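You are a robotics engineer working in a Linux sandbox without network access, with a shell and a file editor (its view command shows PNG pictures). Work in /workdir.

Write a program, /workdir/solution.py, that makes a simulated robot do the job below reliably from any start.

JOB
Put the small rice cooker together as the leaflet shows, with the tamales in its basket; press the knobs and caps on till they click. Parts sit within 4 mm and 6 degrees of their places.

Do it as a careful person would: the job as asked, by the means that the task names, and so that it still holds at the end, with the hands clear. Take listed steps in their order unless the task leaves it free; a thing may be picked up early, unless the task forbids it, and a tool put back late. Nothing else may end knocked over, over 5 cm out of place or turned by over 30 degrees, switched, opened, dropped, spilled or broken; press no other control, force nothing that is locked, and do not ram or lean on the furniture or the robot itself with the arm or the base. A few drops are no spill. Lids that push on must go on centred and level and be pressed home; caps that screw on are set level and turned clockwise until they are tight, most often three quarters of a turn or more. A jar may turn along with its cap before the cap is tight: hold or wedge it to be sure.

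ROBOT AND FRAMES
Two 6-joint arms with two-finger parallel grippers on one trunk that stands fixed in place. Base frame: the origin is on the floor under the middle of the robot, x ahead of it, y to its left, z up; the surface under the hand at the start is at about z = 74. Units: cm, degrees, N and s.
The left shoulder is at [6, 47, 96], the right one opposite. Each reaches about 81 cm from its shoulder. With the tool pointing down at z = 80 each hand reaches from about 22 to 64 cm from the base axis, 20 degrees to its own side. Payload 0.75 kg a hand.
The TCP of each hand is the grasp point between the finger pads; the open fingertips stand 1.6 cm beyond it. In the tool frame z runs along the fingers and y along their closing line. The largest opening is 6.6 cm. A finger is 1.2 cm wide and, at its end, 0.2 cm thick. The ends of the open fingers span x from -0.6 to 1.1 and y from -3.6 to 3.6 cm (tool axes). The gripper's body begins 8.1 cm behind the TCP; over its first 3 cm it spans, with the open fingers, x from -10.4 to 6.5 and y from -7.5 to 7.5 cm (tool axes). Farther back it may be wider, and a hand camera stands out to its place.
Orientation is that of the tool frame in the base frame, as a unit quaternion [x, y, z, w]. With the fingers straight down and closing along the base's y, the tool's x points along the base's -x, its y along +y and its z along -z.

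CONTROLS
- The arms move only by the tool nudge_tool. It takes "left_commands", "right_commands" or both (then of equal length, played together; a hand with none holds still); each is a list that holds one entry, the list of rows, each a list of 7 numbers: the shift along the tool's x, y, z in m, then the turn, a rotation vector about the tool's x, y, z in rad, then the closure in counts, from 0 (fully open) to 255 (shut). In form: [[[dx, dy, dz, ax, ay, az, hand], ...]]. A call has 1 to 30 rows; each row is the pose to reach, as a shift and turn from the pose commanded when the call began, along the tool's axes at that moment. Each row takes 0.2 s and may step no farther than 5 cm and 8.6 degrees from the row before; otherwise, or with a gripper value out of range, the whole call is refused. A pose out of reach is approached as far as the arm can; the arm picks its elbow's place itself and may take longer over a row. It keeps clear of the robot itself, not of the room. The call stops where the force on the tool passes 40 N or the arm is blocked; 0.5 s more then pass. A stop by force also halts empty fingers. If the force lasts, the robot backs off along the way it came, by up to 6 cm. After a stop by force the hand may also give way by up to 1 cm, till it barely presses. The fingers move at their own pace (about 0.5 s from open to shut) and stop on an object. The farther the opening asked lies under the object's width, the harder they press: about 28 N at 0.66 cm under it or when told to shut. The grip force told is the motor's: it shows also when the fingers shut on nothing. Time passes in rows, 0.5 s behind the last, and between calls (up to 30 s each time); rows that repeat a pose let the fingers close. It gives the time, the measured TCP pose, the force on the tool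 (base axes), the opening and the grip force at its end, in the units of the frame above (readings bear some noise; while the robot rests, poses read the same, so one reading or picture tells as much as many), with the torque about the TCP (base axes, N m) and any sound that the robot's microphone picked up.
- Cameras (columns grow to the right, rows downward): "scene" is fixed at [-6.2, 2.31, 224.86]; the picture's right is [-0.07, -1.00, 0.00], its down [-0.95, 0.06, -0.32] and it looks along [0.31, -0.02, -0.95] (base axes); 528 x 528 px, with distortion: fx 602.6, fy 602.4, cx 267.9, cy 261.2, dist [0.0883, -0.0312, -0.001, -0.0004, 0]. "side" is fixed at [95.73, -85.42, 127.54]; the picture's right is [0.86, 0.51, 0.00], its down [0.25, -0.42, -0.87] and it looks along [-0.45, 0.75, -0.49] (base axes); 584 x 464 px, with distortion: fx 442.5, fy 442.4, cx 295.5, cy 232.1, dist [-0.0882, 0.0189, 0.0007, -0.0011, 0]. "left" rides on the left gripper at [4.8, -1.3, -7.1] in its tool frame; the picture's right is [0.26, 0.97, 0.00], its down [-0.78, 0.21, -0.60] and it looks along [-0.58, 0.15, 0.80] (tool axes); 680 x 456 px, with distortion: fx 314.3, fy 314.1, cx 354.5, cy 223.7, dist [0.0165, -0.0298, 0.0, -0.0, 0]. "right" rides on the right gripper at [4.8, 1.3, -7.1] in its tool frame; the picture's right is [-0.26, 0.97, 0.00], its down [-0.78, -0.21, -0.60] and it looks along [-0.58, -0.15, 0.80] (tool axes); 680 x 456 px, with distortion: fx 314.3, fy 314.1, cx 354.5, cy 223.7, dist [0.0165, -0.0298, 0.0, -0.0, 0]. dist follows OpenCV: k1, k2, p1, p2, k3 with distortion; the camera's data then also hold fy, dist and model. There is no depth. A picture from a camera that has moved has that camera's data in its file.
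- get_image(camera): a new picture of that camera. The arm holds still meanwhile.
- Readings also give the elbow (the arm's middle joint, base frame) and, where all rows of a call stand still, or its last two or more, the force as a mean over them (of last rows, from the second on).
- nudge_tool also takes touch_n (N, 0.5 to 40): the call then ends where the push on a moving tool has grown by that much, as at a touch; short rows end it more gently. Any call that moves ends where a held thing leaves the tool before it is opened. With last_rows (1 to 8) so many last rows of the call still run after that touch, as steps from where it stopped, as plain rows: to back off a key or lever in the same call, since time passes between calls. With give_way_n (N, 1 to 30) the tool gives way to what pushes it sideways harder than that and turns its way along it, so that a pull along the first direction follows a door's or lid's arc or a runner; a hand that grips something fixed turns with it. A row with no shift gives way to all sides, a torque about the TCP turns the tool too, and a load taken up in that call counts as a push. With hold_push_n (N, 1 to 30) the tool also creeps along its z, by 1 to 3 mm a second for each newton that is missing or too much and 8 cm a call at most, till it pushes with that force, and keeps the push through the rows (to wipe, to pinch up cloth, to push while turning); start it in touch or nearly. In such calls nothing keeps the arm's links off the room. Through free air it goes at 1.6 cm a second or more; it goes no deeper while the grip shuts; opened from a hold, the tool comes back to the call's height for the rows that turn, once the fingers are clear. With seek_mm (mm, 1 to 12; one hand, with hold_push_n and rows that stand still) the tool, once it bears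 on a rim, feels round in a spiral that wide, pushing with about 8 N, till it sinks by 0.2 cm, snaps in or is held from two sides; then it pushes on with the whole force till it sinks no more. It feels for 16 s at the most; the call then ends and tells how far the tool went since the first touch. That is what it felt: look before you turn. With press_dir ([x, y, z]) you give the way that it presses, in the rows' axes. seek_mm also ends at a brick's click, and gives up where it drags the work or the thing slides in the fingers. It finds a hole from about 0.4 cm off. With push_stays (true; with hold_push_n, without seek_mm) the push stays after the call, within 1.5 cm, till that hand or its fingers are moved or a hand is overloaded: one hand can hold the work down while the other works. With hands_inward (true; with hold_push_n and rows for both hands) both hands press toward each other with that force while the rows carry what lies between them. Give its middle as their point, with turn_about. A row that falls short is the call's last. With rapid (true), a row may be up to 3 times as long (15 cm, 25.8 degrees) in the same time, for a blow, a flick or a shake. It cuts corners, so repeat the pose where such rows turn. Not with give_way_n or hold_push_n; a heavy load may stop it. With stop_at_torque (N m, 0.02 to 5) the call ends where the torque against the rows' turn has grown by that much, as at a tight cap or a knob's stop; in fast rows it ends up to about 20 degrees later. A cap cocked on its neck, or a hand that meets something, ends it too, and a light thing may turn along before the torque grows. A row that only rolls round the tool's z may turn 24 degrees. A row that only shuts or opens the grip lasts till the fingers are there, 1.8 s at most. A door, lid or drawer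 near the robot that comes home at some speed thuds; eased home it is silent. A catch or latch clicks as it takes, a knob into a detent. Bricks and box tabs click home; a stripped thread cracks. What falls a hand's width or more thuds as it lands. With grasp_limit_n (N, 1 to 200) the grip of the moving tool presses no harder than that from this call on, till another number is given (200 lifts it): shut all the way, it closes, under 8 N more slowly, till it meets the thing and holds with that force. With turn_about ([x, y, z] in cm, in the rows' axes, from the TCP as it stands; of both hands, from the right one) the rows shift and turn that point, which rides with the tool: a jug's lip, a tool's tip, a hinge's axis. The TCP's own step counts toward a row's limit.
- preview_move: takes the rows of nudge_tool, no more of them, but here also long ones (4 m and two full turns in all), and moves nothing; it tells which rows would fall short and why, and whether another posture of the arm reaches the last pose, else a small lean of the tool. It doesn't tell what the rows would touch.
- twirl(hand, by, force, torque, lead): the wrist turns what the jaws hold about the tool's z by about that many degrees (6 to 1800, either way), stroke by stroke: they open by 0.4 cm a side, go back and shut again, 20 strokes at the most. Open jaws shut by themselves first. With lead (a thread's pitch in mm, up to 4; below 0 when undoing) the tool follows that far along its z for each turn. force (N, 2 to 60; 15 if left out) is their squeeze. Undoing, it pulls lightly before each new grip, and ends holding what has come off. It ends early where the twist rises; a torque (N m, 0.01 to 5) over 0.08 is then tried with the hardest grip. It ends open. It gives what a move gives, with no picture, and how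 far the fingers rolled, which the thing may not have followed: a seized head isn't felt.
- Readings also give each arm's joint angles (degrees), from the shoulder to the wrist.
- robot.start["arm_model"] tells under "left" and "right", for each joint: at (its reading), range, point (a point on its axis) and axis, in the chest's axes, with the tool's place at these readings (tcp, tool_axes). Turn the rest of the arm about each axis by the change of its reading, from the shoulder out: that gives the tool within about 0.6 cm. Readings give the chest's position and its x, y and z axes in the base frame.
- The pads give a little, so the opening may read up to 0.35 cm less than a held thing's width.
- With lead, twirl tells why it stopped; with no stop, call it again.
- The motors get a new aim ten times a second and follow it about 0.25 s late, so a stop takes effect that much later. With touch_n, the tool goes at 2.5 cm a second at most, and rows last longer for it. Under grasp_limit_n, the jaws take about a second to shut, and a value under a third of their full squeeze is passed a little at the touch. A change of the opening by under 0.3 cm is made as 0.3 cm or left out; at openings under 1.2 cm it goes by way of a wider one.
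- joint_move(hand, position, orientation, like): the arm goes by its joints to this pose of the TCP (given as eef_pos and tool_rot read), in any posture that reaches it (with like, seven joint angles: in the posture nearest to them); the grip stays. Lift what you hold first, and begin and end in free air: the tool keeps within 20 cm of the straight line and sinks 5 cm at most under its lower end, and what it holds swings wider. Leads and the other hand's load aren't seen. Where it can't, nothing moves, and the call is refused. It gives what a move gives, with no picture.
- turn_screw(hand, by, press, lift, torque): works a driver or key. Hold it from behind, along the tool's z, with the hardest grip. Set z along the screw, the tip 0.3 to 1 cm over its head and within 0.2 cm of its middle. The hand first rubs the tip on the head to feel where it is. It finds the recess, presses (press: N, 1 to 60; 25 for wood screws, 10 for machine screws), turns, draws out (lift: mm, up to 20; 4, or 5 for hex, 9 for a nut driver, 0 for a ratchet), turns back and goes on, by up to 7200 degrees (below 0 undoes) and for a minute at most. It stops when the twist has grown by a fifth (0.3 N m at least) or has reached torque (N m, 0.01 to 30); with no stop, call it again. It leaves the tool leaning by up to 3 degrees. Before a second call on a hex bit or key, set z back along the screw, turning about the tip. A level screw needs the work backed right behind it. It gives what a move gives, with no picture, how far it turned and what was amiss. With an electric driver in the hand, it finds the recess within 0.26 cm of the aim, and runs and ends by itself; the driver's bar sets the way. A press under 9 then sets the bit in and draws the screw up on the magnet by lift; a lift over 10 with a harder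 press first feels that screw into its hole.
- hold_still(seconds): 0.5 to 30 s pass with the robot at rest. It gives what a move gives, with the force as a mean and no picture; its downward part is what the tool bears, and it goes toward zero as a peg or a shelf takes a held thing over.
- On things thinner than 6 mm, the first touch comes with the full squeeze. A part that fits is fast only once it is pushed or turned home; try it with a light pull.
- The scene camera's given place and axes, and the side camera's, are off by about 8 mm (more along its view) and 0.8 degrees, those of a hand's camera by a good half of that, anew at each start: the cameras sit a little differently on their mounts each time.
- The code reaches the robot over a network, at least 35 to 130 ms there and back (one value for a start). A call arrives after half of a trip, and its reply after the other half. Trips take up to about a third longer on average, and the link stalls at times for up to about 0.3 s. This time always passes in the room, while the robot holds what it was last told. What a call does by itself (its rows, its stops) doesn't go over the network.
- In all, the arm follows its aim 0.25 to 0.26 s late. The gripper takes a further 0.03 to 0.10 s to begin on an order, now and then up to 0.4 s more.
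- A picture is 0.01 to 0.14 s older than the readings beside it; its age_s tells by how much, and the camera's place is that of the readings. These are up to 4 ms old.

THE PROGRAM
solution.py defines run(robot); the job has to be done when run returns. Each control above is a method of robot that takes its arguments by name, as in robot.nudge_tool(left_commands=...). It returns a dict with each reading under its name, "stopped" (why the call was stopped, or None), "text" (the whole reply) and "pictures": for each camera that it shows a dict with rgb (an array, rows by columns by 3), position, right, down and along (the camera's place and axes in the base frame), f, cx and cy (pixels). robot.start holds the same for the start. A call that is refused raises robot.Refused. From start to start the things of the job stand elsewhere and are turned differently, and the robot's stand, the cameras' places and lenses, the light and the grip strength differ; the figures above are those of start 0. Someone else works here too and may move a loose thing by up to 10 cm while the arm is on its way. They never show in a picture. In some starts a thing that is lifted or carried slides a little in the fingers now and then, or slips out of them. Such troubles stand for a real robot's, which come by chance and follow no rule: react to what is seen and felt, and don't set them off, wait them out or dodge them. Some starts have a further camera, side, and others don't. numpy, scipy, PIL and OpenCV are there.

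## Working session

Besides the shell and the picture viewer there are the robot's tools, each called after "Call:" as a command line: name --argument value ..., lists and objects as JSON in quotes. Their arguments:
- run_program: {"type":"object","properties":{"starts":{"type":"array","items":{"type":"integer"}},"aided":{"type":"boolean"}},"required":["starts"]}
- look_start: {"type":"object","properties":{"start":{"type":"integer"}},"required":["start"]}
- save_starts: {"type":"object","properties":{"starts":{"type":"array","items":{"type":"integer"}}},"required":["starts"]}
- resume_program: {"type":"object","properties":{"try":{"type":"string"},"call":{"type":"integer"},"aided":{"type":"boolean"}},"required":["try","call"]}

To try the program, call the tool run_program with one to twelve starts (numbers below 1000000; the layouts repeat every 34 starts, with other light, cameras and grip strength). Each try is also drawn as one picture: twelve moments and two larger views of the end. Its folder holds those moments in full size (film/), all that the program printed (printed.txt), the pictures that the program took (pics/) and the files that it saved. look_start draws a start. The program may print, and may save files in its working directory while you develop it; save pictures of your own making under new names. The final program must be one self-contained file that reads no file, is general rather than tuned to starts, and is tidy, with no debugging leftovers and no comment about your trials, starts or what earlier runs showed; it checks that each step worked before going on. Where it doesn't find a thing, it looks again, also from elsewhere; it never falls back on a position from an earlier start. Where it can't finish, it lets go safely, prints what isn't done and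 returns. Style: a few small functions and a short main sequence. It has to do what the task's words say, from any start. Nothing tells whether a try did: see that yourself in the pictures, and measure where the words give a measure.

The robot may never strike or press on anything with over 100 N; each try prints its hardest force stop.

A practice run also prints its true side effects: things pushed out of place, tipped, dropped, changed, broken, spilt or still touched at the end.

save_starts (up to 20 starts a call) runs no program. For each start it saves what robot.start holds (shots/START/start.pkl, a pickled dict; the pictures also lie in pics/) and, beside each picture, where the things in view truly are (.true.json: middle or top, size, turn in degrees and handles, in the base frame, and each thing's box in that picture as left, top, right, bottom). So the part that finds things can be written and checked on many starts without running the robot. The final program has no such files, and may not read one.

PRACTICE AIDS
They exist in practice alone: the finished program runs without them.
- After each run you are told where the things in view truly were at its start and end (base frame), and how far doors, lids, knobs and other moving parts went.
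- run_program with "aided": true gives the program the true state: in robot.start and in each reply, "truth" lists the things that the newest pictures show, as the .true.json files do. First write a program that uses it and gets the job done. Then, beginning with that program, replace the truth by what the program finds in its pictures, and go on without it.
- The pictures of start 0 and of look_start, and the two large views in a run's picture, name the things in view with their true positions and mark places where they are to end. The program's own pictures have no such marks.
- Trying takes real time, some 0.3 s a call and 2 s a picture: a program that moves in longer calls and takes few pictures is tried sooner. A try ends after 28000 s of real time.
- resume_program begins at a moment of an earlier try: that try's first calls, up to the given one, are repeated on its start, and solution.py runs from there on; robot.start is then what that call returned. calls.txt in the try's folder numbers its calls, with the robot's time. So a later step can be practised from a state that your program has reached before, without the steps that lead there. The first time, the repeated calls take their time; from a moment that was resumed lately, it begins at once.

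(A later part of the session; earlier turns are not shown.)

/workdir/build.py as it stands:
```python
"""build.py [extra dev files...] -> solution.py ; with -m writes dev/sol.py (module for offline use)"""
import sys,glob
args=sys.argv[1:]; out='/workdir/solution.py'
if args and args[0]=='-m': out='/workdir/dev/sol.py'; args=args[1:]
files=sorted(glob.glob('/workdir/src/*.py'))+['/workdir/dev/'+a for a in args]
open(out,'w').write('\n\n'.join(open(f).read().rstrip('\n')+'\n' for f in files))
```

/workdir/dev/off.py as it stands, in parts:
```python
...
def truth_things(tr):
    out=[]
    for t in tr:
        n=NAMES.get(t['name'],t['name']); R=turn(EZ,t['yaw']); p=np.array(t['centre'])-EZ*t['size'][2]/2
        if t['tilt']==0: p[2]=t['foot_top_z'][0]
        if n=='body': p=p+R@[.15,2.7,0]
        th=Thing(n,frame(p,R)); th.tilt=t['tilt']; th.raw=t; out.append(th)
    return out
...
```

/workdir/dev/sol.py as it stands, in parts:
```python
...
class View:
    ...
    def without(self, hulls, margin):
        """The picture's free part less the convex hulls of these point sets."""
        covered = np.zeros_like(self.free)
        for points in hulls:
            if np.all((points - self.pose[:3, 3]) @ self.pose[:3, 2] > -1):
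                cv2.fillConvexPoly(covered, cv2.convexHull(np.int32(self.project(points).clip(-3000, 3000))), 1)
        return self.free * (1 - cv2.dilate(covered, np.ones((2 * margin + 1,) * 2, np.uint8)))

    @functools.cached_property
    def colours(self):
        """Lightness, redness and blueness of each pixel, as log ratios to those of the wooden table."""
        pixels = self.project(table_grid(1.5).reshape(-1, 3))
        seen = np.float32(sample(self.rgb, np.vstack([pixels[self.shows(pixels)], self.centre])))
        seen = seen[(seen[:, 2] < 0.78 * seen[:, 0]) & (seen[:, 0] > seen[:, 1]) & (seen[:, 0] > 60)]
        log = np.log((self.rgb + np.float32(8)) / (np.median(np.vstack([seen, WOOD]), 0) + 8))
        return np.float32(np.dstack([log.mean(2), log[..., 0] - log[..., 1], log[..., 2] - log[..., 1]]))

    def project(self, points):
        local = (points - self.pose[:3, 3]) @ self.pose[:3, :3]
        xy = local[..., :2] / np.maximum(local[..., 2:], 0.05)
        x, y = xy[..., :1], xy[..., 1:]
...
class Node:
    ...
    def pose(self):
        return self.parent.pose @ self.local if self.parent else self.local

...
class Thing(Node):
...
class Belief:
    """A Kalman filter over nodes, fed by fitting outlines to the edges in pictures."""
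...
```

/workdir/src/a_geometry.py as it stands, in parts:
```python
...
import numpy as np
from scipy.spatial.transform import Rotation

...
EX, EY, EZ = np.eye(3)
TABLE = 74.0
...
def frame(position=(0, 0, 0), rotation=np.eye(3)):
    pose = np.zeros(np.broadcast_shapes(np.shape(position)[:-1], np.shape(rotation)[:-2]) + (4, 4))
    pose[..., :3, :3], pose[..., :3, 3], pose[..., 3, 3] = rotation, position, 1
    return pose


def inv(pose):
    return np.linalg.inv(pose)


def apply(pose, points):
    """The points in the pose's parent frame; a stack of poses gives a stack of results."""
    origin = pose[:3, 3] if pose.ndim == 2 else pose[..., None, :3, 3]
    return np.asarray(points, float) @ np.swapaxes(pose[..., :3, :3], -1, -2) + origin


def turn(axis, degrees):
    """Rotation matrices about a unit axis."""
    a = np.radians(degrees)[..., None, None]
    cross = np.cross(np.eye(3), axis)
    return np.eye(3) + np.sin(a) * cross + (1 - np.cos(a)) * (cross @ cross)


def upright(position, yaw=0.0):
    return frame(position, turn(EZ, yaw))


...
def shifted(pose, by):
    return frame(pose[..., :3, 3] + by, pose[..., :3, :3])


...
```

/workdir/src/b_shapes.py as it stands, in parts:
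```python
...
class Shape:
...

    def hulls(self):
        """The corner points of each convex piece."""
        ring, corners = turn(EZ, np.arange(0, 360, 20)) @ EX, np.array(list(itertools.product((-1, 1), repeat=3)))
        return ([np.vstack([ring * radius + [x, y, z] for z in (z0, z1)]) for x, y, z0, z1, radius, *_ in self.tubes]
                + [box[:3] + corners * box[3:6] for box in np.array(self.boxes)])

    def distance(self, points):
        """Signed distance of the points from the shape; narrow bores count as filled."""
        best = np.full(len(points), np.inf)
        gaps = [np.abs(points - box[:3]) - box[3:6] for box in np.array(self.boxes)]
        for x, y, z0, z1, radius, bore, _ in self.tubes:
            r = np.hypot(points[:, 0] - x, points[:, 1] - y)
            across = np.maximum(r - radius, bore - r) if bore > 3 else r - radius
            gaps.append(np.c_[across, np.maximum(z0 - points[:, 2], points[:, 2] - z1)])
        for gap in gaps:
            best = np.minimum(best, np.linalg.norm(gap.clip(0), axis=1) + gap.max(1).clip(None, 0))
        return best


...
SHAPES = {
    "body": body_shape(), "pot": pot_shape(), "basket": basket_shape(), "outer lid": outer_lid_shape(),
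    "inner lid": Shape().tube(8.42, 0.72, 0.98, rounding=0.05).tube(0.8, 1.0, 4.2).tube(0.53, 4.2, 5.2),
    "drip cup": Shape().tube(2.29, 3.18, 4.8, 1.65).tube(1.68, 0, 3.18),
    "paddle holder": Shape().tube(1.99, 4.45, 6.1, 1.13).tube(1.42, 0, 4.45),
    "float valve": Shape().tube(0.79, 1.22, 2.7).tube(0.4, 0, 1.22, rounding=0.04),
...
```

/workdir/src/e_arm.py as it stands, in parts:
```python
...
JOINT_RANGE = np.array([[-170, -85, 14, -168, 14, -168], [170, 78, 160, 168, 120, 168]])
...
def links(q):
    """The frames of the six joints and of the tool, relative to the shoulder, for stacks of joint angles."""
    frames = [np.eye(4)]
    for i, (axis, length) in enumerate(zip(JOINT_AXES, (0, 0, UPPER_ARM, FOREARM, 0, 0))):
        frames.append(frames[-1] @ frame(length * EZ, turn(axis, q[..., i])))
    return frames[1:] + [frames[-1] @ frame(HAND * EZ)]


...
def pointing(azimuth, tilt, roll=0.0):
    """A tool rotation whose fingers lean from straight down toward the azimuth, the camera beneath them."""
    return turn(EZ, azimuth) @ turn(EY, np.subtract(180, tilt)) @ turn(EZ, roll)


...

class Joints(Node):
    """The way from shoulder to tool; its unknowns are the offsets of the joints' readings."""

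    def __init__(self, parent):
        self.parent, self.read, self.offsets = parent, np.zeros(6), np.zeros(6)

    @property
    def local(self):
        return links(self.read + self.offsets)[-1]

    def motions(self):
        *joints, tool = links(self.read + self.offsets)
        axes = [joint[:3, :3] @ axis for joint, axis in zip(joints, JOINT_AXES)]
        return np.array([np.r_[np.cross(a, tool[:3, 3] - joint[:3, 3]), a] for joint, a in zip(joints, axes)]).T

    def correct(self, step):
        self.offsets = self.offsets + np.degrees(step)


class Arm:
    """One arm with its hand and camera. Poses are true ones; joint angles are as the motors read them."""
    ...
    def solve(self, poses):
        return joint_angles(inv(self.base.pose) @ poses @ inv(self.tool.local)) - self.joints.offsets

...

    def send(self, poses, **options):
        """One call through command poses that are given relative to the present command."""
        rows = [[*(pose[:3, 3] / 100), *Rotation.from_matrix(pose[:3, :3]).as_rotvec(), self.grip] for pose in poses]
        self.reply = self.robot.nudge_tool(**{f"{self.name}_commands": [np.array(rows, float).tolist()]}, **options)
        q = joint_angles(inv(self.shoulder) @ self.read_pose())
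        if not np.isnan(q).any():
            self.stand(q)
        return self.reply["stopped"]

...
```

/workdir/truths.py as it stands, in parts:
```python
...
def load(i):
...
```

```bash
cd /workdir; cat src/f_find.py; cat dev/t4.py dev/off.py dev/rec.py dev/ex2.py
```

```text
# ---------------------------------------------------------------- finding things

# mean and deviation of lightness, redness and blueness (see View.colours)
WHITE = (0.40, -0.17, 0.23), (0.22, 0.10, 0.10)
GREY = (0.17, -0.16, 0.26), (0.20, 0.09, 0.10)
BLACK = (-1.15, -0.13, 0.28), (0.40, 0.15, 0.20)
GREEN = (-0.45, -0.60, -0.32), (0.45, 0.18, 0.18)
BLUE = (-0.20, -0.50, 0.62), (0.45, 0.17, 0.20)
RED = (-0.60, 0.85, 0.00), (0.45, 0.35, 0.25)
ORANGE = (-0.30, 0.45, -0.55), (0.40, 0.20, 0.25)
MAIZE = (0.12, -0.04, -0.17), (0.22, 0.07, 0.08)

# Half length and half width from above, height, and the least turn after which it looks the same (0: round).
Kind = namedtuple("Kind", "colour length width height period")
KINDS = {
    "body": Kind(WHITE, 9.2, 9.2, 11.5, 360), "basket": Kind(GREEN, 8.3, 8.3, 5.0, 180),
    "pot": Kind(BLACK, 7.5, 7.5, 9.4, 0), "outer lid": Kind(WHITE, 8.9, 8.9, 2.4, 360),
    "inner lid": Kind(GREY, 8.4, 8.4, 1.0, 0), "drip cup": Kind(BLUE, 2.3, 2.3, 4.8, 0),
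    "vent cap": Kind(GREEN, 1.45, 1.45, 1.7, 0), "button cap": Kind(ORANGE, 1.05, 1.05, 1.6, 0),
    "float valve": Kind(RED, 0.8, 0.8, 2.7, 0), "paddle holder": Kind(BLACK, 2.0, 2.0, 6.1, 0),
    "lid knob": Kind(BLACK, 1.9, 1.9, 2.2, 0), "paddle": Kind(WHITE, 0.9, 0.9, 17.0, 180),
    "timer knob": Kind(GREY, 1.35, 1.35, 1.8, 0), "tamale": Kind(MAIZE, 3.9, 1.3, 2.2, 180),
    "leaflet": Kind(WHITE, 21, 21, 30, 360),
    "paddle socket": Kind(BLACK, 0.9, 0.9, 3.45, 0), "valve socket": Kind(BLACK, 0.5, 0.5, 1.0, 0),
}
BIG = ("body", "basket", "pot", "outer lid", "inner lid")
FIXTURES = ("leaflet", "paddle socket", "valve socket")
WHOLE_TABLE = (22, -68), (84, 68)

# A way to rest on the table: the pose over the middle of its footprint, that footprint at some heights,
# the turns that have to be tried, and how likely it is.
Stance = namedtuple("Stance", "pose length width heights yaws odds")


def stances(name):
    kind = KINDS[name]
    if name == "leaflet":
        return [Stance(frame(rotation=turn(EY, 28.6)), 0, 0, [10], np.arange(-10, 11, 5), 1.0)]
    heights = np.arange(kind.height - 0.2, 1.5, -3.5) if name.startswith("paddle") else [kind.height - 0.2]
    yaws = np.arange(0, kind.period + 1e-3, 4 if name in BIG else 12)
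    standing = Stance(np.eye(4), kind.length, kind.width, heights, yaws, 1.0)
    on_side = frame((-kind.height / 2, 0, kind.width), turn(EY, 90) @ turn(EZ, 90))
    lying = Stance(on_side, kind.height / 2, kind.width, [1.5 * kind.width], np.arange(0, 360, 15), 0.9)
    return [standing] if name in (*BIG, *FIXTURES, "tamale") else [standing, lying]


def oblong(stance):
    return stance.length > stance.width + 1


def colour_maps(views, masks, colour, grid, heights):
    """For each place of the grid: how much the views see the colour at these heights, and how much they see."""
    sums = 0.0
    for view, mask in zip(views, masks):
        misfit = np.square((view.colours - np.float32(colour[0])) / np.float32(colour[1])).sum(2)
        layers = np.float32(np.dstack([mask * np.exp(-0.5 * misfit), mask]))
        sharpness = np.minimum(view.focal[0] / np.linalg.norm(grid - view.pose[:3, 3], axis=2) / 8, 1) ** 2
        for height in heights:
            pixels = view.project(grid + height * EZ)
            sums += sample(layers, pixels) * (sharpness * view.shows(pixels) / len(heights) / len(views))[..., None]
    return np.float32(sums)


def contrast(maps, stance, yaw, cell, wall):
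    """How much more of the colour lies on the footprint than just round it, wherever it is laid."""
    reach = int((max(stance.length, stance.width) + 1.5) / cell)
    x, y = (np.dstack(np.mgrid[-reach:reach + 1, -reach:reach + 1][::-1] * cell) @ turn(EZ, yaw)[:2, :2]).transpose(2, 0, 1)
    outside = np.hypot((np.abs(x) - abs(stance.length - stance.width)).clip(0), y) - stance.width
    inner, outer = (cv2.filter2D(maps, -1, np.float32(zone / zone.sum()))
                    for zone in ((outside < 0) & (outside > -wall), (outside > 0.3) & (outside < 1.4)))
    return inner[..., 0] / (inner[..., 1] + 0.02) - 0.8 * outer[..., 0] / (outer[..., 1] + 0.005)


def coloured_places(name, stance, views, masks, area):
    """The places whose colours look most like the thing."""
    cell = 0.6 if name in BIG else 0.35
    grid = table_grid(cell, *area)
    maps = colour_maps(views, masks, KINDS[name].colour, grid, stance.heights)
    yaws = np.arange(0, 180, 10 if oblong(stance) else 180)
    scores = np.array([contrast(maps, stance, yaw, cell, 1.5 if name == "body" else 99) for yaw in yaws])
    best = scores.max(0)
    for _ in range(3 if name in BIG else 10):
        spot = np.unravel_index(best.argmax(), best.shape)
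        if best[spot] > max(0.03, 0.25 * scores.max()):
            for reverse in (0, 180) if oblong(stance) and stance.odds < 1 else (0,):
                yield upright(grid[spot], yaws[scores[:, spot[0], spot[1]].argmax()] + reverse)
        best[np.linalg.norm(grid - grid[spot], axis=2) < max(3, stance.length)] = 0


class Guess:
    """A thing put on trial at some place, with the views that show that place best."""

    def __init__(self, name, stance, place, views, others):
        self.stance, self.anchor, self.large = stance, Node(place), name in BIG or name == "leaflet"
        self.thing, middle = Thing(name, stance.pose, self.anchor), place[:3, 3] + EZ * stance.heights[0] / 2
        self.views = sorted((view for view in views if view.shows(view.project(middle))),
                            key=lambda view: np.linalg.norm(view.pose[:3, 3] - middle) / view.focal[0])[:5]
        self.others = [other for other in others if np.linalg.norm(other.pose[:3, 3] - middle) < 25]
        self.score = self.slide(3.5 if self.large else 2.1, 21)

    def slide(self, reach, count):
        """Moves along the table to where the edges fit best, and tells how much speaks for that place."""
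        steps = np.linspace(-reach, reach, count)
        slides = np.dstack([*np.meshgrid(steps, steps), np.zeros((count, count))]).reshape(-1, 3)
        score = np.zeros(len(slides))
        for view in self.views:
            points, pixels, normals, weight = (column[::2] for column in view.outline(self.thing, self.others))
            if len(points):
                slopes = np.stack([view.project(points + d) - pixels for d in np.eye(3)], 1)
                coarse = self.large and np.abs(slopes[0]).max() > 5
                score += weight @ (view.edginess(pixels[:, None] + slides @ slopes, normals, coarse)[0] - 0.2)
        score = cv2.GaussianBlur(score.reshape(count, count), (0, 0), 0.7)
        self.anchor.local = shifted(self.anchor.local, slides[score.argmax()])
        return score.max()

    def settle(self, reaches):
        belief = Belief()
        belief.doubt(self.anchor, spread((0.6, 0.6, 0.2), looseness(self.thing.name) / (1 if len(self.views) > 1 else 3)))
        belief.fit(self.views, [self.thing], self.others, reaches)

    def refine(self):
        self.settle((7, 4) if self.large else (4,))
        place, turns = self.anchor.local, []
        for yaw in [0] if oblong(self.stance) or self.thing.name == "leaflet" else self.stance.yaws:
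            self.anchor.local = place @ upright((0, 0, 0), yaw)
            turns.append((self.slide(0, 1) if self.large else self.slide(1, 11), self.anchor.local))
        self.anchor.local = max(turns, key=lambda option: option[0])[1]
        self.settle((5, 3, 2))
        middle = apply(self.thing.pose, [[0, 0, min(KINDS[self.thing.name].height / 2, 3)]])
        apart = all(other.shape.distance(apply(inv(other.pose), middle))[0] > 0 for other in self.others)
        self.score = apart * self.stance.odds * agreement(self.views, self.thing, self.others)
        return self


def agreement(views, thing, others):
    """The share of the thing's outline that lies on edges, over the views; little outline counts for less."""
    shares, amounts = np.array([view.support(thing, others) for view in views] + [(0, 8)]).T
    return shares @ amounts / amounts.sum()


def looseness(name):
    """How far a thing may tilt (degrees) where it lies on the edge of a mat, and how far it may be turned."""
    return np.array([1, 1, 0]) * min(6, 9 / KINDS[name].length) + [0, 0, 10]


def find(name, views, others, area=WHOLE_TABLE, everywhere=False):
    """The best guess for a thing that is none of the others, and its score. Goes by colour, or tries everywhere."""
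    masks = [view.without([apply(other.pose, hull) for other in others for hull in other.shape.hulls()], 2)
             for view in views]
    best, score = None, 0.0
    for stance in stances(name):
        if everywhere:
            spots = table_grid(7 if name in BIG or name == "leaflet" else 4, *area).reshape(-1, 3)
            places = [upright(spot, yaw) for spot in spots for yaw in (stance.yaws if name == "leaflet" else [0])]
        else:
            places = coloured_places(name, stance, views, masks, area)
        guesses = sorted((Guess(name, stance, place, views, others) for place in places), key=lambda guess: -guess.score)
        for guess in guesses[:4]:
            if guess.views and score < 0.52 and guess.refine().score > score:
                best, score = Thing(name, guess.thing.pose), guess.score
            if guess.score<1 and score<.52 or guess.score==score: LOG.append((name, stance.odds, guess.thing.pose[:3, 3], guess.score))
        if score >= 0.52 or everywhere:
            break
    return best, score


LOG = []
from off import *
import sol,os
def err(t,T):
    c=lambda x:apply(x.pose,[[0,0,KINDS[x.name].height/2 if x.name not in BIG else 0]])[0]
    cs=[(np.array(x.raw['centre']) if x.name not in BIG else x.pose[:3,3],x) for x in T if x.name==t.name]
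    if not cs: return np.zeros(3),0
    p,x=min(cs,key=lambda u:np.linalg.norm(u[0]-c(t))); per=KINDS[t.name].period
    return c(t)-p, (wrap(heading(t.pose[:3,0])-x.raw['yaw'],per) if per and x.tilt<45 else 0)
def go(f,verbose=os.environ.get('V','').split(',')):
    t0=time.time()
    log=load_log(f); b=Belief(); arms={h:Arm(Stub(log),b,h) for h in('left','right')}
    T=all_truth(log); p=[o['pictures']['scene'] for n,k,o,t in log if t=='parked'][0]
    for a in arms.values(): a.stand(spot(a,7,19,104,-88,0))
    sc=View(p,b.doubt(Node(camera_pose(p)),spread(1,.8))); sc.free=sc.without([h for a in arms.values() for h in a.hulls()],2)
    anchors=[]; out=[]
    for n in BIG:
        t,s=find(n,[sc],anchors)
        out.append('%s %.2f'%(n[:5],s)+(' e%.1f y%.0f'%(np.linalg.norm(err(t,T)[0]),err(t,T)[1]) if t else ''))
        if s>.4: anchors.append(b.doubt(t,spread((5,5,.2),(.7,.7,20))))
    print(f[8:20],' | '.join(out),round(time.time()-t0))
    b.fit([sc],anchors,anchors,(3,2))
    S=shots(log); res=[]
    for rnd in range(2):
        views=[]
        for h,q,o,p in S:
            a=arms[h]; a.stand(q); v=a.view(p,o); res.append(register(b,v,anchors)); views.append(v)
        if rnd==0:
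            for n in BIG:
                if n not in [t.name for t in anchors]:
                    t,s=find(n,[v for v,r in zip(views,res) if r>.42],anchors)
                    if s>.4: anchors.append(b.doubt(t,spread((.5,.5,.2),(.7,.7,20))))
    b.fit([sc],anchors,anchors,(3,2)); views.append(sc)
    print('   reg',np.min(res[:12]).round(2),np.min(res[12:]).round(2),round(time.time()-t0))
    things=[]; out=[]
    for n in list(BIG)+['leaflet']+list(KINDS)[5:14]+['tamale']*2+list(FIXTURES[1:]):
        sol.LOG.clear(); t,s=find(n,views,things) if n!='leaflet' else find(n,views,things,((64,-36),(86,50)),True)
        if t is None: out.append(n+' NONE'); continue
        e,y=err(t,T)
        if n=='body': e0=e
        rival=max([l[-1] for l in sol.LOG if np.linalg.norm(l[2]-t.pose[:3,3])>3 ]+[0]); other=max([l[-1] for l in sol.LOG if (l[1]==1)!=(t.pose[2,2]>.7) and np.linalg.norm(l[2]-t.pose[:3,3])<=3]+[0])
        bad=np.linalg.norm(e-e0)>.8 and n not in FIXTURES or abs(y)>6
        out.append('%s %.2f'%(n[:3]+n[-2:],s)+('/%.2f'%rival if rival>s-.15 and n!='tamale' else '')+(' BAD %s y%.0f'%(e-e0,y) if bad else '')+(' lying' if t.pose[2,2]<.7 else ''))
        if n in verbose: print(n,*sol.LOG,sep='\n      ')
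        if s>.3: things.append(t)
    print('  ',' | '.join(out),round(time.time()-t0),flush=True)
    return views,things
if __name__=='__main__':
  for f in sys.argv[1:]:
    views,things=go(f+'/log.pkl')
    mont([draw(v,things) for v in (views[3],views[5],views[9],views[11])],'../v/a.png',2,rot=True)
"""offline helpers"""
from sol import *
from mont import mont
import glob,sys
NAMES={'small cooker body':'body','small inner pot':'pot','steamer basket':'basket','rice paddle':'paddle'}
def truth_things(tr):
    out=[]
    for t in tr:
        n=NAMES.get(t['name'],t['name']); R=turn(EZ,t['yaw']); p=np.array(t['centre'])-EZ*t['size'][2]/2
        if t['tilt']==0: p[2]=t['foot_top_z'][0]
        if n=='body': p=p+R@[.15,2.7,0]
        th=Thing(n,frame(p,R)); th.tilt=t['tilt']; th.raw=t; out.append(th)
    return out
def all_truth(log):
    T={}
    for n,k,o,t in log:
        for x in o.get('truth') or []:
            if not any(y['name']==x['name'] and np.linalg.norm(np.subtract(x['centre'],y['centre']))<1 for y in T.values()): T[len(T)]=x
    return truth_things(T.values())
def draw(view,things,others=None,s=1):
    im=view.rgb[:,:,::-1].copy(); im[view.free==0]=im[view.free==0]//2+np.uint8([40,0,0])
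    im=cv2.resize(im,None,fx=s,fy=s,interpolation=cv2.INTER_CUBIC)
    for t in things:
        _,px,n,w=view.outline(t,things if others is None else others)
        for p,ww in zip(px,w): cv2.circle(im,tuple(np.int32(((p+.5)*s-.5)*16)),10,(255,0,255) if ww==1 else (0,255,255),-1,cv2.LINE_AA,4)
    return im
class Stub:
    def __init__(s,log): s.start=log[0][2]
def shots(log,tags=('tour',)):
    out=[]
    for n,k,o,t in log:
        if n=='nudge_tool': last=o
        if n=='get_image' and t in tags:
            h=k['camera']; s=1 if h=='left' else -1
            q=joint_angles(inv(frame((6,47*s,96)))@frame(last[h+'_eef_pos'],Rotation.from_quat(last[h+'_tool_rot']).as_matrix()))
            out.append((h,q,last[h+'_opening'],o['pictures'][h]))
    return out
import pickle, time, traceback
np.set_printoptions(precision=2,suppress=True,linewidth=200)
class Rec:
    def __init__(s,robot):
        s.r=robot; s.start=robot.start; s.Refused=robot.Refused; s.log=[('start',{},robot.start,None)]; s.tag=None
    def __getattr__(s,name):
        def f(**k):
            o=getattr(s.r,name)(**k); s.log.append((name,k,dict(o),s.tag)); return o
        return f
    def save(s):
        for n,k,o,t in s.log:
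            if n!='start' and o.get('pictures'):
                o['pictures']={c:{**p,'rgb':cv2.imencode('.png',p['rgb'])[1]} for c,p in o['pictures'].items()}
        pickle.dump(s.log,open('log.pkl','wb'))
def load_log(path):
    log=pickle.load(open(path,'rb'))
    for n,k,o,t in log:
        if n!='start' and o.get('pictures'):
            for p in o['pictures'].values(): p['rgb']=cv2.imdecode(p['rgb'],1)
    return log
TOUR=[(30,22,102,-45,10),(38,8,103,-10,15),(45,22,104,-85,15),(28,40,101,0,0),(50,42,102,-40,0),(36,48,101,-80,10)]
def spot(arm,x,y,z,az,tilt,roll=0): return joint_angles(inv(arm.shoulder)@frame((x,y*arm.side,z),pointing(az*arm.side,tilt,roll*arm.side)))
def run(robot):
    r=Rec(robot); b=Belief(); arms=[Arm(r,b,n) for n in('left','right')]
    def go(a,*p):
        q=spot(a,*p); r.tag=('go',a.name,q,a.drift.copy()); s=a.follow([q])
        if s or np.abs(a.q-q).max()>1.2: print(a.name,p,s,a.q-q)
    try:
        for a in arms:
            go(a,28,25,106,-45,0); go(a,7,19,104,-88,0)
        r.tag='parked'; r.get_image(camera='scene')
        for a in arms:
            for p in TOUR:
                go(a,*p); r.tag='tour'; a.picture()
            go(a,28,25,106,-45,0); go(a,7,19,104,-88,0)
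    except Exception: traceback.print_exc()
    r.save()
```

View /workdir/start0/pics/000_scene.png

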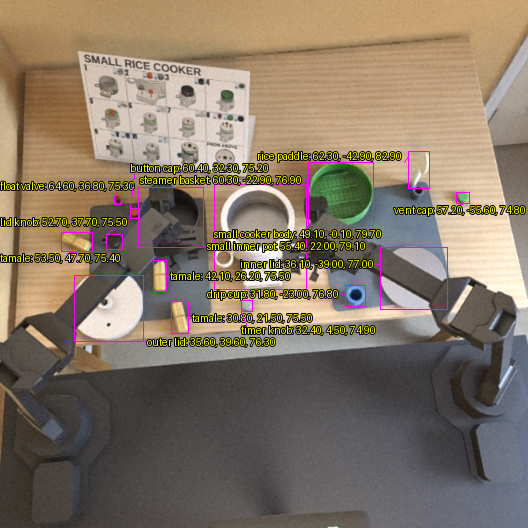

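View /workdir/start0/pics/000_side.png

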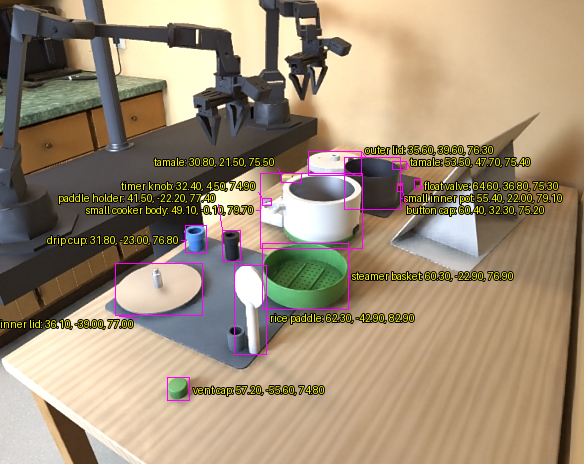

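```bash
cd /workdir; cat truths.py dev/mont.py; OMP_NUM_THREADS=1 python -c "
from truths import *
import numpy as np
for i in range(34):
    T=load(i)
    T=T if isinstance(T,list) else list(T.values())
    d={}
    for t in T: d.setdefault(t['name'],[]).append(t)
    print(i,' '.join('%s(%.0f,%.0f)'%(n.replace('small ','')[:5],t['centre'][0],t['centre'][1])+('y%.0f'%t['yaw'] if n in('small cooker body','steamer basket','outer lid') else '') for n in ('small cooker body','small inner pot','steamer basket','inner lid','outer lid','rice paddle') for t in d.get(n,[])))
"
```

```text
import json,glob
def load(i):
    T={}
    for c in ['scene','left','right','side']:
        try: d=json.load(open(f'shots/{i}/pics/000_{c}.true.json'))
        except: continue
        for t in d['things']:
            key=(t['name'],tuple(t['centre']))
            T[key]=t
    return list(T.values())
if __name__=='__main__':
    import collections
    by=collections.defaultdict(list)
    for i in range(34):
        for t in load(i): by[t['name']].append((i,t))
    import numpy as np
    for n,l in by.items():
        print(n,len(l),set(tuple(t['size']) for i,t in l), set(k for i,t in l for k in t))
        print('   ',' '.join(f"{i}:({t['centre'][0]:.0f},{t['centre'][1]:.0f}|{t['yaw']:.0f}{'|t%d'%t['tilt'] if t['tilt'] else ''})" for i,t in l))
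        print('   z',sorted(set(t['foot_top_z'][0] for i,t in l)))
import sys,cv2,numpy as np
def mont(files,out,cols=2,rot=False,scale=1):
    ims=[]
    for f in files:
        im=cv2.imread(f) if isinstance(f,str) else f
        if rot: im=im[::-1,::-1].copy()
        if scale!=1: im=cv2.resize(im,None,fx=scale,fy=scale,interpolation=cv2.INTER_CUBIC if scale>1 else cv2.INTER_AREA)
        if isinstance(f,str): cv2.putText(im,f.split('/')[-1],(5,15),0,.5,(0,255,255),1)
        ims.append(im)
    H=max(i.shape[0] for i in ims); W=max(i.shape[1] for i in ims)
    ims=[np.pad(i,((0,H-i.shape[0]),(0,W-i.shape[1]),(0,0))) for i in ims]
    while len(ims)%cols: ims.append(ims[0]*0)
    cv2.imwrite(out,np.vstack([np.hstack(ims[i:i+cols]) for i in range(0,len(ims),cols)]))
if __name__=='__main__':
    mont(sys.argv[4:],'/workdir/v/a.png',int(sys.argv[1]),bool(int(sys.argv[2])),float(sys.argv[3]))
0 cooke(49,-0)y-90 inner(55,22) steam(60,-23)y95 inner(36,-39) outer(36,40)y6 rice (62,-43)
1 cooke(47,-2)y-90 inner(55,22) steam(55,-26)y-90 inner(36,-41) outer(37,36)y-177 rice (67,-40)
2 cooke(38,2)y2 inner(50,27) steam(50,-21)y-90 inner(32,-41) outer(35,40)y-90 rice (45,-52)
3 cooke(53,3)y-89 inner(62,27) steam(60,-21)y-90 inner(43,-43) outer(45,39)y-86 rice (76,-40)
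4 cooke(57,4)y-91 inner(65,27) steam(68,-25)y-93 inner(47,-41) outer(50,40)y-90 rice (68,-47)
5 cooke(47,-2)y-91 inner(57,21) steam(57,-26)y-84 inner(40,-48) outer(42,43)y-95 rice (40,-30)
6 cooke(51,4)y93 inner(55,27) steam(62,-21)y-96 inner(36,-36) outer(40,40)y-90 rice (70,-48)
7 cooke(45,-3)y1 inner(55,22) steam(55,-26)y-90 inner(38,-48) outer(40,35)y-90 rice (69,-23)
8 cooke(48,-1)y-92 inner(57,27) steam(55,-25)y-88 inner(40,-39) outer(41,46)y94 rice (63,-43)
9 cooke(49,-0)y-88 inner(54,24) steam(56,-25)y-88 inner(46,-48) outer(38,36)y-87 rice (68,-55)
10 cooke(50,3)y-172 inner(55,27) steam(55,-21)y-90 inner(36,-36) outer(40,40)y-90 rice (70,-19)
11 cooke(48,-0)y-88 inner(55,22) steam(56,-30)y-89 inner(41,-53) outer(40,35)y-90 rice (62,-51)
12 cooke(54,2)y-89 inner(60,27) steam(72,-22)y178 inner(40,-40) outer(45,50)y169 rice (70,-48)
13 cooke(54,2)y-90 inner(60,27) steam(60,-21)y-90 inner(40,-40) outer(45,40)y-90 rice (44,-24)
14 cooke(47,-2)y-90 inner(56,27) steam(62,-26)y-85 inner(38,-44) outer(37,42)y93 rice (49,-57)
15 cooke(45,-4)y-89 inner(54,20) steam(53,-29)y-87 inner(38,-43) outer(39,33)y-91 rice (67,-58)
16 cooke(54,2)y-84 inner(58,26) steam(68,-30)y60 inner(41,-37) outer(39,45)y6 rice (74,-47)
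17 cooke(50,9)y91 inner(57,32) steam(55,-16)y-90 inner(36,-36) outer(42,45)y-89 rice (70,-38)
18 cooke(47,8)y-90 inner(55,32) steam(57,-18)y-172 inner(38,-30) outer(40,45)y-90 rice (72,-40)
19 cooke(48,-1)y-88 inner(55,24) steam(63,-25)y169 inner(39,-42) outer(39,36)y-87 rice (56,-44)
20 cooke(46,-2)y-94 inner(55,22) steam(61,-30)y179 inner(42,-49) outer(36,43)y30 rice (66,-54)
21 cooke(47,-1)y-91 inner(56,22) steam(56,-28)y-91 inner(40,-41) outer(38,45)y-141 rice (42,-28)
22 cooke(54,-1)y-85 inner(60,24) steam(68,-27)y-74 inner(43,-49) outer(44,36)y-87 rice (53,-24)
23 cooke(48,-1)y-88 inner(55,22) steam(72,-27)y1 inner(41,-40) outer(39,36)y-89 rice (57,-36)
24 cooke(53,5)y-89 inner(60,27) steam(72,-20)y-111 inner(53,-45) outer(45,40)y-90 rice (46,-17)
25 cooke(48,-3)y-90 inner(55,23) steam(55,-28)y-87 inner(37,-46) outer(39,37)y-91 rice (69,-13)
26 cooke(47,-3)y-87 inner(55,22) steam(58,-36)y61 inner(34,-48) outer(40,35)y-90 rice (52,-59)
27 cooke(52,3)y-90 inner(60,27) steam(60,-19)y-175 inner(47,-46) outer(45,40)y-90 rice (58,-52)
28 cooke(48,-2)y-93 inner(57,21) steam(56,-28)y-90 inner(41,-41) outer(43,42)y-90 rice (60,-56)
29 cooke(49,-4)y-92 inner(54,19) steam(55,-26)y-90 inner(46,-49) outer(40,38)y172 rice (70,-52)
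30 cooke(47,-4)y-88 inner(56,23) steam(57,-26)y1 inner(37,-48) outer(40,36)y-89 rice (68,-43)
31 cooke(49,-2)y-101 inner(55,22) steam(55,-26)y-90 inner(36,-49) outer(40,35)y-90 rice (73,-45)
32 cooke(48,-1)y-90 inner(55,21) steam(54,-26)y-87 inner(47,-47) outer(40,35)y-91 rice (73,-44)
33 cooke(48,-1)y-91 inner(57,25) steam(55,-28)y-90 inner(35,-47) outer(37,39)y91 rice (56,-41)
```

```bash
cd /workdir
python - <<'E'
import re
p='src/f_find.py'; s=open(p).read()
s=re.sub(r"            if guess.score<1 and.*\n","",s); s=s.replace("\n\nLOG = []\n","")
open(p,'w').write(s)
p='src/e_arm.py'; s=open(p).read()
old=s[s.index("    def hulls(self):"):s.index("    def send(self")]
new='''    def balls(self, q, opening):
        """Centres and radii of balls that cover the arm, for stacks of joint angles."""
        frames, hand = links(q + self.joints.offsets), hand_balls(opening, self.side)
        shoulder, elbow, wrist, tool = (self.base.pose @ frames[i] for i in (1, 2, 4, 6))
        steps = np.linspace(0, 1, 8)[:, None]
        limbs = [a[..., None, :3, 3] * (1 - steps) + b[..., None, :3, 3] * steps for a, b in ((shoulder, elbow), (elbow, wrist))]
        return np.concatenate([apply(tool @ self.tool.local, hand[:, :3]), *limbs], -2), np.r_[hand[:, 3], [6] * 8, [4.5] * 8]

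'''
s=s.replace(old,new)
s=s.replace('''class Joints(Node):''','''def hand_balls(opening, side):
    """Rows of x, y, z and radius that cover the hand in the tool frame, with some room round its bulky parts."""
    balls = [(5.5, -1.45 * side, -7.8, 1.75), (4.3, -side, -10.2, 2)] + [(0, 0, z, 3.8) for z in (-12.5, -15, -18)]
    balls += [(x, y, -9, 1.8) for x in (-0.7, 0.7) for y in np.linspace(-6.4, 6.4, 7)]
    balls += [(x, y, z, 2.2) for x in (-9, -6.5) for y in (-1, 1) for z in (-11, -13)]
    for finger in (1, -1):
        balls += [(x, finger * (opening / 2 + 1.5), z, 1.25) for x in (-1.4, 1.4) for z in (-4.6, -6.6)]
        for up in (0.1, 0.7, 1.5, 2.4, 3.5, 4.8):
            radius = 0.1 + 0.167 * up
            balls += [(x, finger * (opening / 2 + 0.1 + 0.263 * up), 1.64 - up, radius + 0.04 * up)
                      for x in (radius - 0.12 - 0.355 * up, 0.88 + 0.204 * up - radius)]
    return np.array(balls)


class Joints(Node):''')
open(p,'w').write(s)
E
cat > src/h_plan.py <<'E'
# ---------------------------------------------------------------- planning

PAD = np.array([0.35, 0, 1.0])
BACK_OFF = 5.0

# Where the pads take a part (points, their azimuths, the width there) and how much wider the fingers open round it.
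Hold = namedtuple("Hold", "points azimuths width room")
ROUND = np.arange(0, 360, 10)


def round_hold(height, radius, room=2.0):
    return Hold(np.tile((0, 0, height), (len(ROUND), 1)), ROUND, 2 * radius, room)


def wall_hold(height, radius, thickness):
    points = turn(EZ, ROUND) @ (radius, 0, height)
    return Hold(np.vstack([points, points]), np.r_[ROUND + 90, ROUND - 90], thickness, 2.4)


HOLDS = {
    "timer knob": round_hold(1.2, 1.35), "button cap": round_hold(1.15, 1.05), "vent cap": round_hold(1.15, 1.45),
    "lid knob": round_hold(1.15, 1.9), "float valve": round_hold(2.35, 0.79), "drip cup": round_hold(4.35, 2.29),
    "paddle holder": round_hold(5.6, 1.99), "paddle": round_hold(8.0, 0.9), "inner lid": round_hold(2.6, 0.8),
    "outer lid": round_hold(3.55, 1.7), "pot": wall_hold(8.5, 7.4, 0.2), "basket": wall_hold(3.7, 8.245, 0.25),
    "tamale": Hold(np.array([(x, 0, 1.25) for x in (0, -1, 1, -2, 2) * 2]), np.repeat([0, 180], 5), 2.7, 1.4),
}


def grasps(name):
    """All tool poses, in the part's frame, in which it can be held."""
    hold, tilts = HOLDS[name], np.arange(-175, 180, 5)[:, None]
    return (frame(hold.points, pointing(hold.azimuths, tilts)) @ frame(-PAD)).reshape(-1, 4, 4)


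def room_gap(points, floor):
    """Distance from the table, the side wall and the robot's platform."""
    x, y, z = points.T
    return np.minimum(np.minimum(z - floor, 62.5 - y), np.maximum(x - 20, z - 84))


def gaps(centres, radii, things, floor=TABLE + 0.4, balls=None):
    """For stacks of balls: the least distance, up to 3 cm, from the room, the things and some further balls."""
    points, shape = centres.reshape(-1, 3), centres.shape[:-1]
    radii = np.broadcast_to(radii, shape).ravel()
    least = np.minimum(room_gap(points, floor) - radii, 3)
    for thing in things:
        local, corners = apply(inv(thing.pose), points), thing.shape.corners
        near = np.all((local > corners.min(0) - radii[:, None] - 3) & (local < corners.max(0) + radii[:, None] + 3), 1)
        least[near] = np.minimum(least[near], thing.shape.distance(local[near]) - radii[near])
    if balls:
        near = cKDTree(balls[0]).query(points, distance_upper_bound=15)
        least = np.minimum(least, near[0] - np.r_[balls[1], 0][near[1]] - radii - 2)
    return least.reshape(shape).min(-1)


def strain(q):
    """How awkward joint angles are; infinite where they cannot be reached."""
    spare = np.minimum(q - JOINT_RANGE[0], JOINT_RANGE[1] - q)
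    cost = np.sum(np.square((1 - spare / (10, 10, 30, 50, 15, 40)).clip(0)), -1)
    return np.where(np.all(spare > 0, -1), cost, np.inf)


def grasp_costs(arm, name, pose, tools, rise, things):
    """For a part at a pose: the cost of holding it with the tool at these poses, with room to lift it and to back off."""
    ways = [tools, shifted(tools, rise * EZ), tools @ frame(-2 * EZ), tools @ frame(-BACK_OFF * EZ)]
    cost = np.where(tools[:, 2, 2] < 0.1, 0.0, np.inf)
    for way in ways:
        ok = np.isfinite(cost)
        cost[ok] = np.maximum(cost[ok], strain(arm.solve(way[ok])))
    floor, least = min(apply(pose, SHAPES[name].corners)[:, 2].min(), TABLE + 0.4), np.full(len(tools), 3.0)
    for way, part in zip(ways, (pose, shifted(pose, rise * EZ), pose, pose)):
        ok = np.isfinite(cost) & (least > 0.1)
        centres, radii = arm.balls(arm.solve(way[ok]), HOLDS[name].width + HOLDS[name].room)
        least[ok] = np.minimum(least[ok], gaps(centres, radii + 0.2 * (radii < 0.3) * -1, [*things, Thing(name, part)], floor))
    return np.where(least > 0.1, cost + np.square((1 - least / 0.6).clip(0)), np.inf)
E
sed -i 's/^from scipy.spatial.transform import Rotation/from scipy.spatial import cKDTree\nfrom scipy.spatial.transform import Rotation/' src/a_geometry.py
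python - <<'E'
p='/workdir/src/b_shapes.py'; s=open(p).read()
s=s.replace('''    def distance(self, points):''','''    @functools.cached_property
    def corners(self):
        return np.vstack(self.hulls())

    def distance(self, points):''')
open(p,'w').write(s)
E
cat > dev/p1.py <<'E'
"""reachability of the seats"""
from off import *
sys.path.insert(0,'..'); import os; os.chdir('..'); from truths import load
import pickle
def things_of(i):
    T=truth_things(load(i))
    return T
start=pickle.load(open('shots/0/start.pkl','rb'))
class R: start=start
b=Belief(); arms=[Arm(R,b,h) for h in('left','right')]
zp=3.6; zb=zp+8.66; zi=zb+4.28; zo=zi+.2
SEATS=[('timer knob',(-2.6,-12.9,4.04),0,.9),('button cap',(2.6,-12.9,4.04),0,.9),('pot',(0,0,zp+.5),0,7.5),('basket',(0,0,zb),0,.8),
('tamale',(0,0,zb+1),0,4),('tamale',(0,4.26,zb+1),0,4),('tamale',(0,-4.26,zb+1),0,4),('inner lid',(0,0,zi),0,.8),('outer lid',(0,0,zo),0,5),('float valve',(-5.5,0,zo+1.18),0,1.3),('vent cap',(5.5,0,zo+2.4),0,1.2),('lid knob',(0,0,zi+4.2),0,1),
('paddle holder',(9.3,-8.4,3.95),0,4.5),('drip cup',(-9.3,-8.4,5.22),0,3.2),('paddle',(9.3,-8.4,4.2),48,6)]
if __name__=='__main__':
  for i in range(34):
    T=things_of(i); body=[t for t in T if t.name=='body'][0]; world=[body]; out=[]
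    for n,p,yaw,depth in SEATS:
        goal=body.pose@upright(p,yaw); G=grasps(n); s=''
        for a in arms:
            c=grasp_costs(a,n,goal,goal@G,depth+1.2,world); ok=np.isfinite(c)
            s+=a.name[0].upper()+'%d'%np.degrees(np.arccos(-G[ok,2,2].min())).round() if ok.any() else '-'
        out.append(n[:2]+n[-1]+':'+s); world.append(Thing(n,goal))
    print(i,body.pose[:2,3].round(),' '.join(out),flush=True)
E
python build.py -m rec.py; cd dev; time OMP_NUM_THREADS=1 python p1.py
```

```text
0 [52. -0.] tib:L0R0 bup:L5R0 pot:L15R15 bat:L10R10 tae:L30R30 tae:-- tae:-- ind:L25R25 oud:L30R30 fle:L15R35 vep:L40R15 lib:L30R30 par:L40R5 drp:L5R45 pae:L40R20
1 [50. -2.] tib:L0R0 bup:L5R0 pot:L15R0 bat:L10R0 tae:L30R20 tae:-- tae:-- ind:L25R20 oud:L30R25 fle:L20R30 vep:L40R10 lib:L30R20 par:L45R5 drp:L5R35 pae:L40R20
2 [38.  5.] tib:L10R0 bup:-R0 pot:L0R0 bat:L0R0 tae:L0R15 tae:-- tae:-- ind:L0R15 oud:L0R20 fle:L0R10 vep:L5R20 lib:L0R15 par:-R10 drp:L5R5 pae:-R25
3 [56.  3.] tib:L0R15 bup:L0R5 pot:L15R30 bat:L10R30 tae:L35- tae:-- tae:-- ind:L25R40 oud:L30R45 fle:L20R70 vep:L40R30 lib:L30R40 par:L35R5 drp:L5- pae:L35R20
4 [60.  4.] tib:L0R25 bup:L5R15 pot:L25R45 bat:L20R40 tae:-- tae:-- tae:-- ind:L35R50 oud:L40R55 fle:L30- vep:L50R40 lib:L40R55 par:L40R15 drp:L5- pae:L40R25
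5 [49. -2.] tib:L0R0 bup:L0R0 pot:L15R0 bat:L10R0 tae:L25R15 tae:-- tae:-- ind:L25R20 oud:L30R25 fle:L15R30 vep:L35R10 lib:L30R20 par:L40R5 drp:L5R35 pae:L40R20
6 [48.  4.] tib:-- bup:-- pot:L0R20 bat:L0R15 tae:L10R30 tae:-- tae:-- ind:L10R30 oud:L15R35 fle:L25R20 vep:L5R40 lib:L15R30 par:L10- drp:-R30 pae:L25-
7 [45. -1.] tib:-R0 bup:-R0 pot:L0R0 bat:L0R0 tae:L15R10 tae:-- tae:-- ind:L15R15 oud:L20R20 fle:L10R5 vep:L25R25 lib:L20R15 par:-R20 drp:L25R5 pae:-R25
8 [51. -2.] tib:L0R0 bup:L5R0 pot:L15R0 bat:L10R0 tae:L30R20 tae:-- tae:-- ind:L25R20 oud:L30R25 fle:L20R35 vep:L40R10 lib:L30R25 par:L40R5 drp:L5R45 pae:L40R20
9 [51. -0.] tib:L0R0 bup:L5R0 pot:L15R10 bat:L10R5 tae:L25R30 tae:-- tae:-- ind:L25R25 oud:L30R30 fle:L15R35 vep:L40R15 lib:L30R25 par:L45R5 drp:L5R45 pae:L40R20
10 [50.  1.] tib:L0- bup:L0- pot:L0R10 bat:L0R0 tae:L30R20 tae:-- tae:-- ind:L20R25 oud:L25R30 fle:L30R35 vep:L15R15 lib:L25R25 par:L5R25 drp:L20- pae:L20R25
11 [51. -0.] tib:L0R0 bup:L5R0 pot:L15R10 bat:L5R5 tae:L25R30 tae:-- tae:-- ind:L25R25 oud:L30R30 fle:L15R35 vep:L40R15 lib:L25R25 par:L45R5 drp:L5R45 pae:L40R20
12 [56.  2.] tib:L0R15 bup:L5R5 pot:L20R30 bat:L15R25 tae:L45- tae:-- tae:-- ind:L30R40 oud:L35R45 fle:L20R60 vep:L45R30 lib:L35R40 par:L40R5 drp:L5- pae:L40R20
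13 [56.  1.] tib:L0R10 bup:L5R0 pot:L25R30 bat:L15R25 tae:L45- tae:-- tae:-- ind:L30R35 oud:L35R40 fle:L25R55 vep:L45R30 lib:L35R40 par:L45R5 drp:L5- pae:L40R20
14 [50. -2.] tib:L0R0 bup:L5R0 pot:L15R0 bat:L10R0 tae:L30R20 tae:-- tae:-- ind:L25R20 oud:L30R25 fle:L20R30 vep:L40R10 lib:L30R20 par:L45R5 drp:L5R35 pae:L40R20
15 [48. -4.] tib:L0R0 bup:L5R0 pot:L15R0 bat:L10R0 tae:L25R5 tae:-- tae:-- ind:L25R10 oud:L30R15 fle:L15R20 vep:L40R5 lib:L30R15 par:L75R5 drp:L5R25 pae:L45R20
16 [57.  3.] tib:L0R10 bup:L5R0 pot:L20R35 bat:L15R30 tae:L35- tae:-- tae:-- ind:L30R40 oud:L35R45 fle:L20R55 vep:L45R35 lib:L35R45 par:L70R5 drp:L5R50 pae:L45R20
17 [48.  9.] tib:-- bup:-- pot:L0R30 bat:L0R25 tae:L0R45 tae:-- tae:-- ind:L5R40 oud:L5R45 fle:L15R25 vep:L0R55 lib:L5R40 par:L5- drp:-R40 pae:L25-
18 [50.  8.] tib:L0R20 bup:L0R5 pot:L0R30 bat:L0R25 tae:L5R55 tae:-- tae:-- ind:L10R40 oud:L15R45 fle:L5R70 vep:L20R30 lib:L10R40 par:L15R5 drp:L5- pae:L20R20
19 [50. -1.] tib:L0R0 bup:L5R0 pot:L15R5 bat:L5R0 tae:L25R25 tae:-- tae:-- ind:L25R20 oud:L30R25 fle:L15R35 vep:L40R15 lib:L25R25 par:L45R5 drp:L5R40 pae:L40R20
20 [49. -2.] tib:L0R0 bup:L0R0 pot:L15R0 bat:L5R0 tae:L30R15 tae:-- tae:-- ind:L25R15 oud:L30R25 fle:L15R30 vep:L35R10 lib:L25R20 par:L35R5 drp:L5R45 pae:L35R20
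21 [50. -1.] tib:L0R0 bup:L0R0 pot:L10R0 bat:L0R0 tae:L25R20 tae:-- tae:-- ind:L25R20 oud:L30R25 fle:L15R30 vep:L35R10 lib:L25R25 par:L40R5 drp:L5R45 pae:L35R20
22 [56. -1.] tib:L0R5 bup:L15R0 pot:L30R25 bat:L25R20 tae:L45- tae:-- tae:-- ind:L35R35 oud:L40R40 fle:L25R45 vep:L50R25 lib:L40R35 par:-R5 drp:L5R45 pae:L50R20
23 [50. -1.] tib:L0R0 bup:L5R0 pot:L15R0 bat:L10R0 tae:L25R20 tae:-- tae:-- ind:L25R20 oud:L30R25 fle:L15R30 vep:L40R15 lib:L30R25 par:L50R5 drp:L5R35 pae:L40R20
24 [56.  5.] tib:L0R20 bup:L0R5 pot:L15R35 bat:L5R30 tae:L30- tae:-- tae:-- ind:L25R45 oud:L30R50 fle:L15R70 vep:L35R35 lib:L25R45 par:L35R5 drp:L5- pae:L35R20
25 [50. -3.] tib:L0R0 bup:L5R0 pot:L20R0 bat:L15R0 tae:L35R15 tae:-- tae:-- ind:L30R15 oud:L35R25 fle:L20R30 vep:L40R10 lib:L30R20 par:L75R5 drp:L5R30 pae:L45R20
26 [50. -3.] tib:L0R0 bup:L10R0 pot:L20R0 bat:L15R0 tae:L30R15 tae:-- tae:-- ind:L30R15 oud:L35R20 fle:L20R25 vep:L45R10 lib:L30R20 par:L75R5 drp:L5R25 pae:L50R20
27 [55.  3.] tib:L0R15 bup:L0R0 pot:L15R30 bat:L10R25 tae:L35- tae:-- tae:-- ind:L25R40 oud:L30R45 fle:L20R60 vep:L40R30 lib:L30R40 par:L35R5 drp:L5- pae:L35R20
28 [51. -2.] tib:L0R0 bup:L5R0 pot:L20R0 bat:L15R0 tae:L35R20 tae:-- tae:-- ind:L30R20 oud:L35R25 fle:L20R30 vep:L40R10 lib:L30R20 par:L45R5 drp:L5R45 pae:L40R20
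29 [51. -4.] tib:L0R0 bup:L10R0 pot:L25R0 bat:L20R0 tae:L45R15 tae:-- tae:-- ind:L35R15 oud:L40R20 fle:L25R30 vep:L50R10 lib:L35R20 par:L70R5 drp:L5R30 pae:L45R20
30 [50. -4.] tib:L0R0 bup:L10R0 pot:L20R0 bat:L15R0 tae:L30R15 tae:-- tae:-- ind:L30R15 oud:L35R20 fle:L20R25 vep:L45R10 lib:L30R15 par:L75R5 drp:L5R25 pae:L50R20
31 [51. -3.] tib:L0R0 bup:L0R0 pot:L20R0 bat:L15R0 tae:-R15 tae:-- tae:-- ind:L30R20 oud:L35R25 fle:L25R35 vep:L45R10 lib:L35R20 par:L35R5 drp:L5- pae:L35R20
32 [51. -1.] tib:L0R0 bup:L5R0 pot:L15R5 bat:L10R0 tae:L30R25 tae:-- tae:-- ind:L25R20 oud:L35R25 fle:L20R35 vep:L40R15 lib:L30R25 par:L45R5 drp:L5R40 pae:L40R20
33 [51. -1.] tib:L0R0 bup:L0R0 pot:L15R5 bat:L10R0 tae:L30R25 tae:-- tae:-- ind:L25R20 oud:L30R30 fle:L15R35 vep:L40R15 lib:L30R25 par:L40R5 drp:L5R45 pae:L35R20
real	0m43.596s
user	0m42.412s
sys	0m1.092s
```

```bash
cd /workdir; ls v runs runs/001* | head -70
```

```text
runs:
003_start14
004_start0
005_start0
006_start0
006_start1
006_start3
007_start34
008_start36
008_start40
008_start44
008_start48
008_start59
008_start61
008_start66
008_start68

v:
a.png
a1.png
a2.2.png
b.png
c.png
d.png
m0.png
m1.png
m2.png
m3.png
m4.png
m5.pngls: cannot access 'runs/001*': No such file or directory
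```

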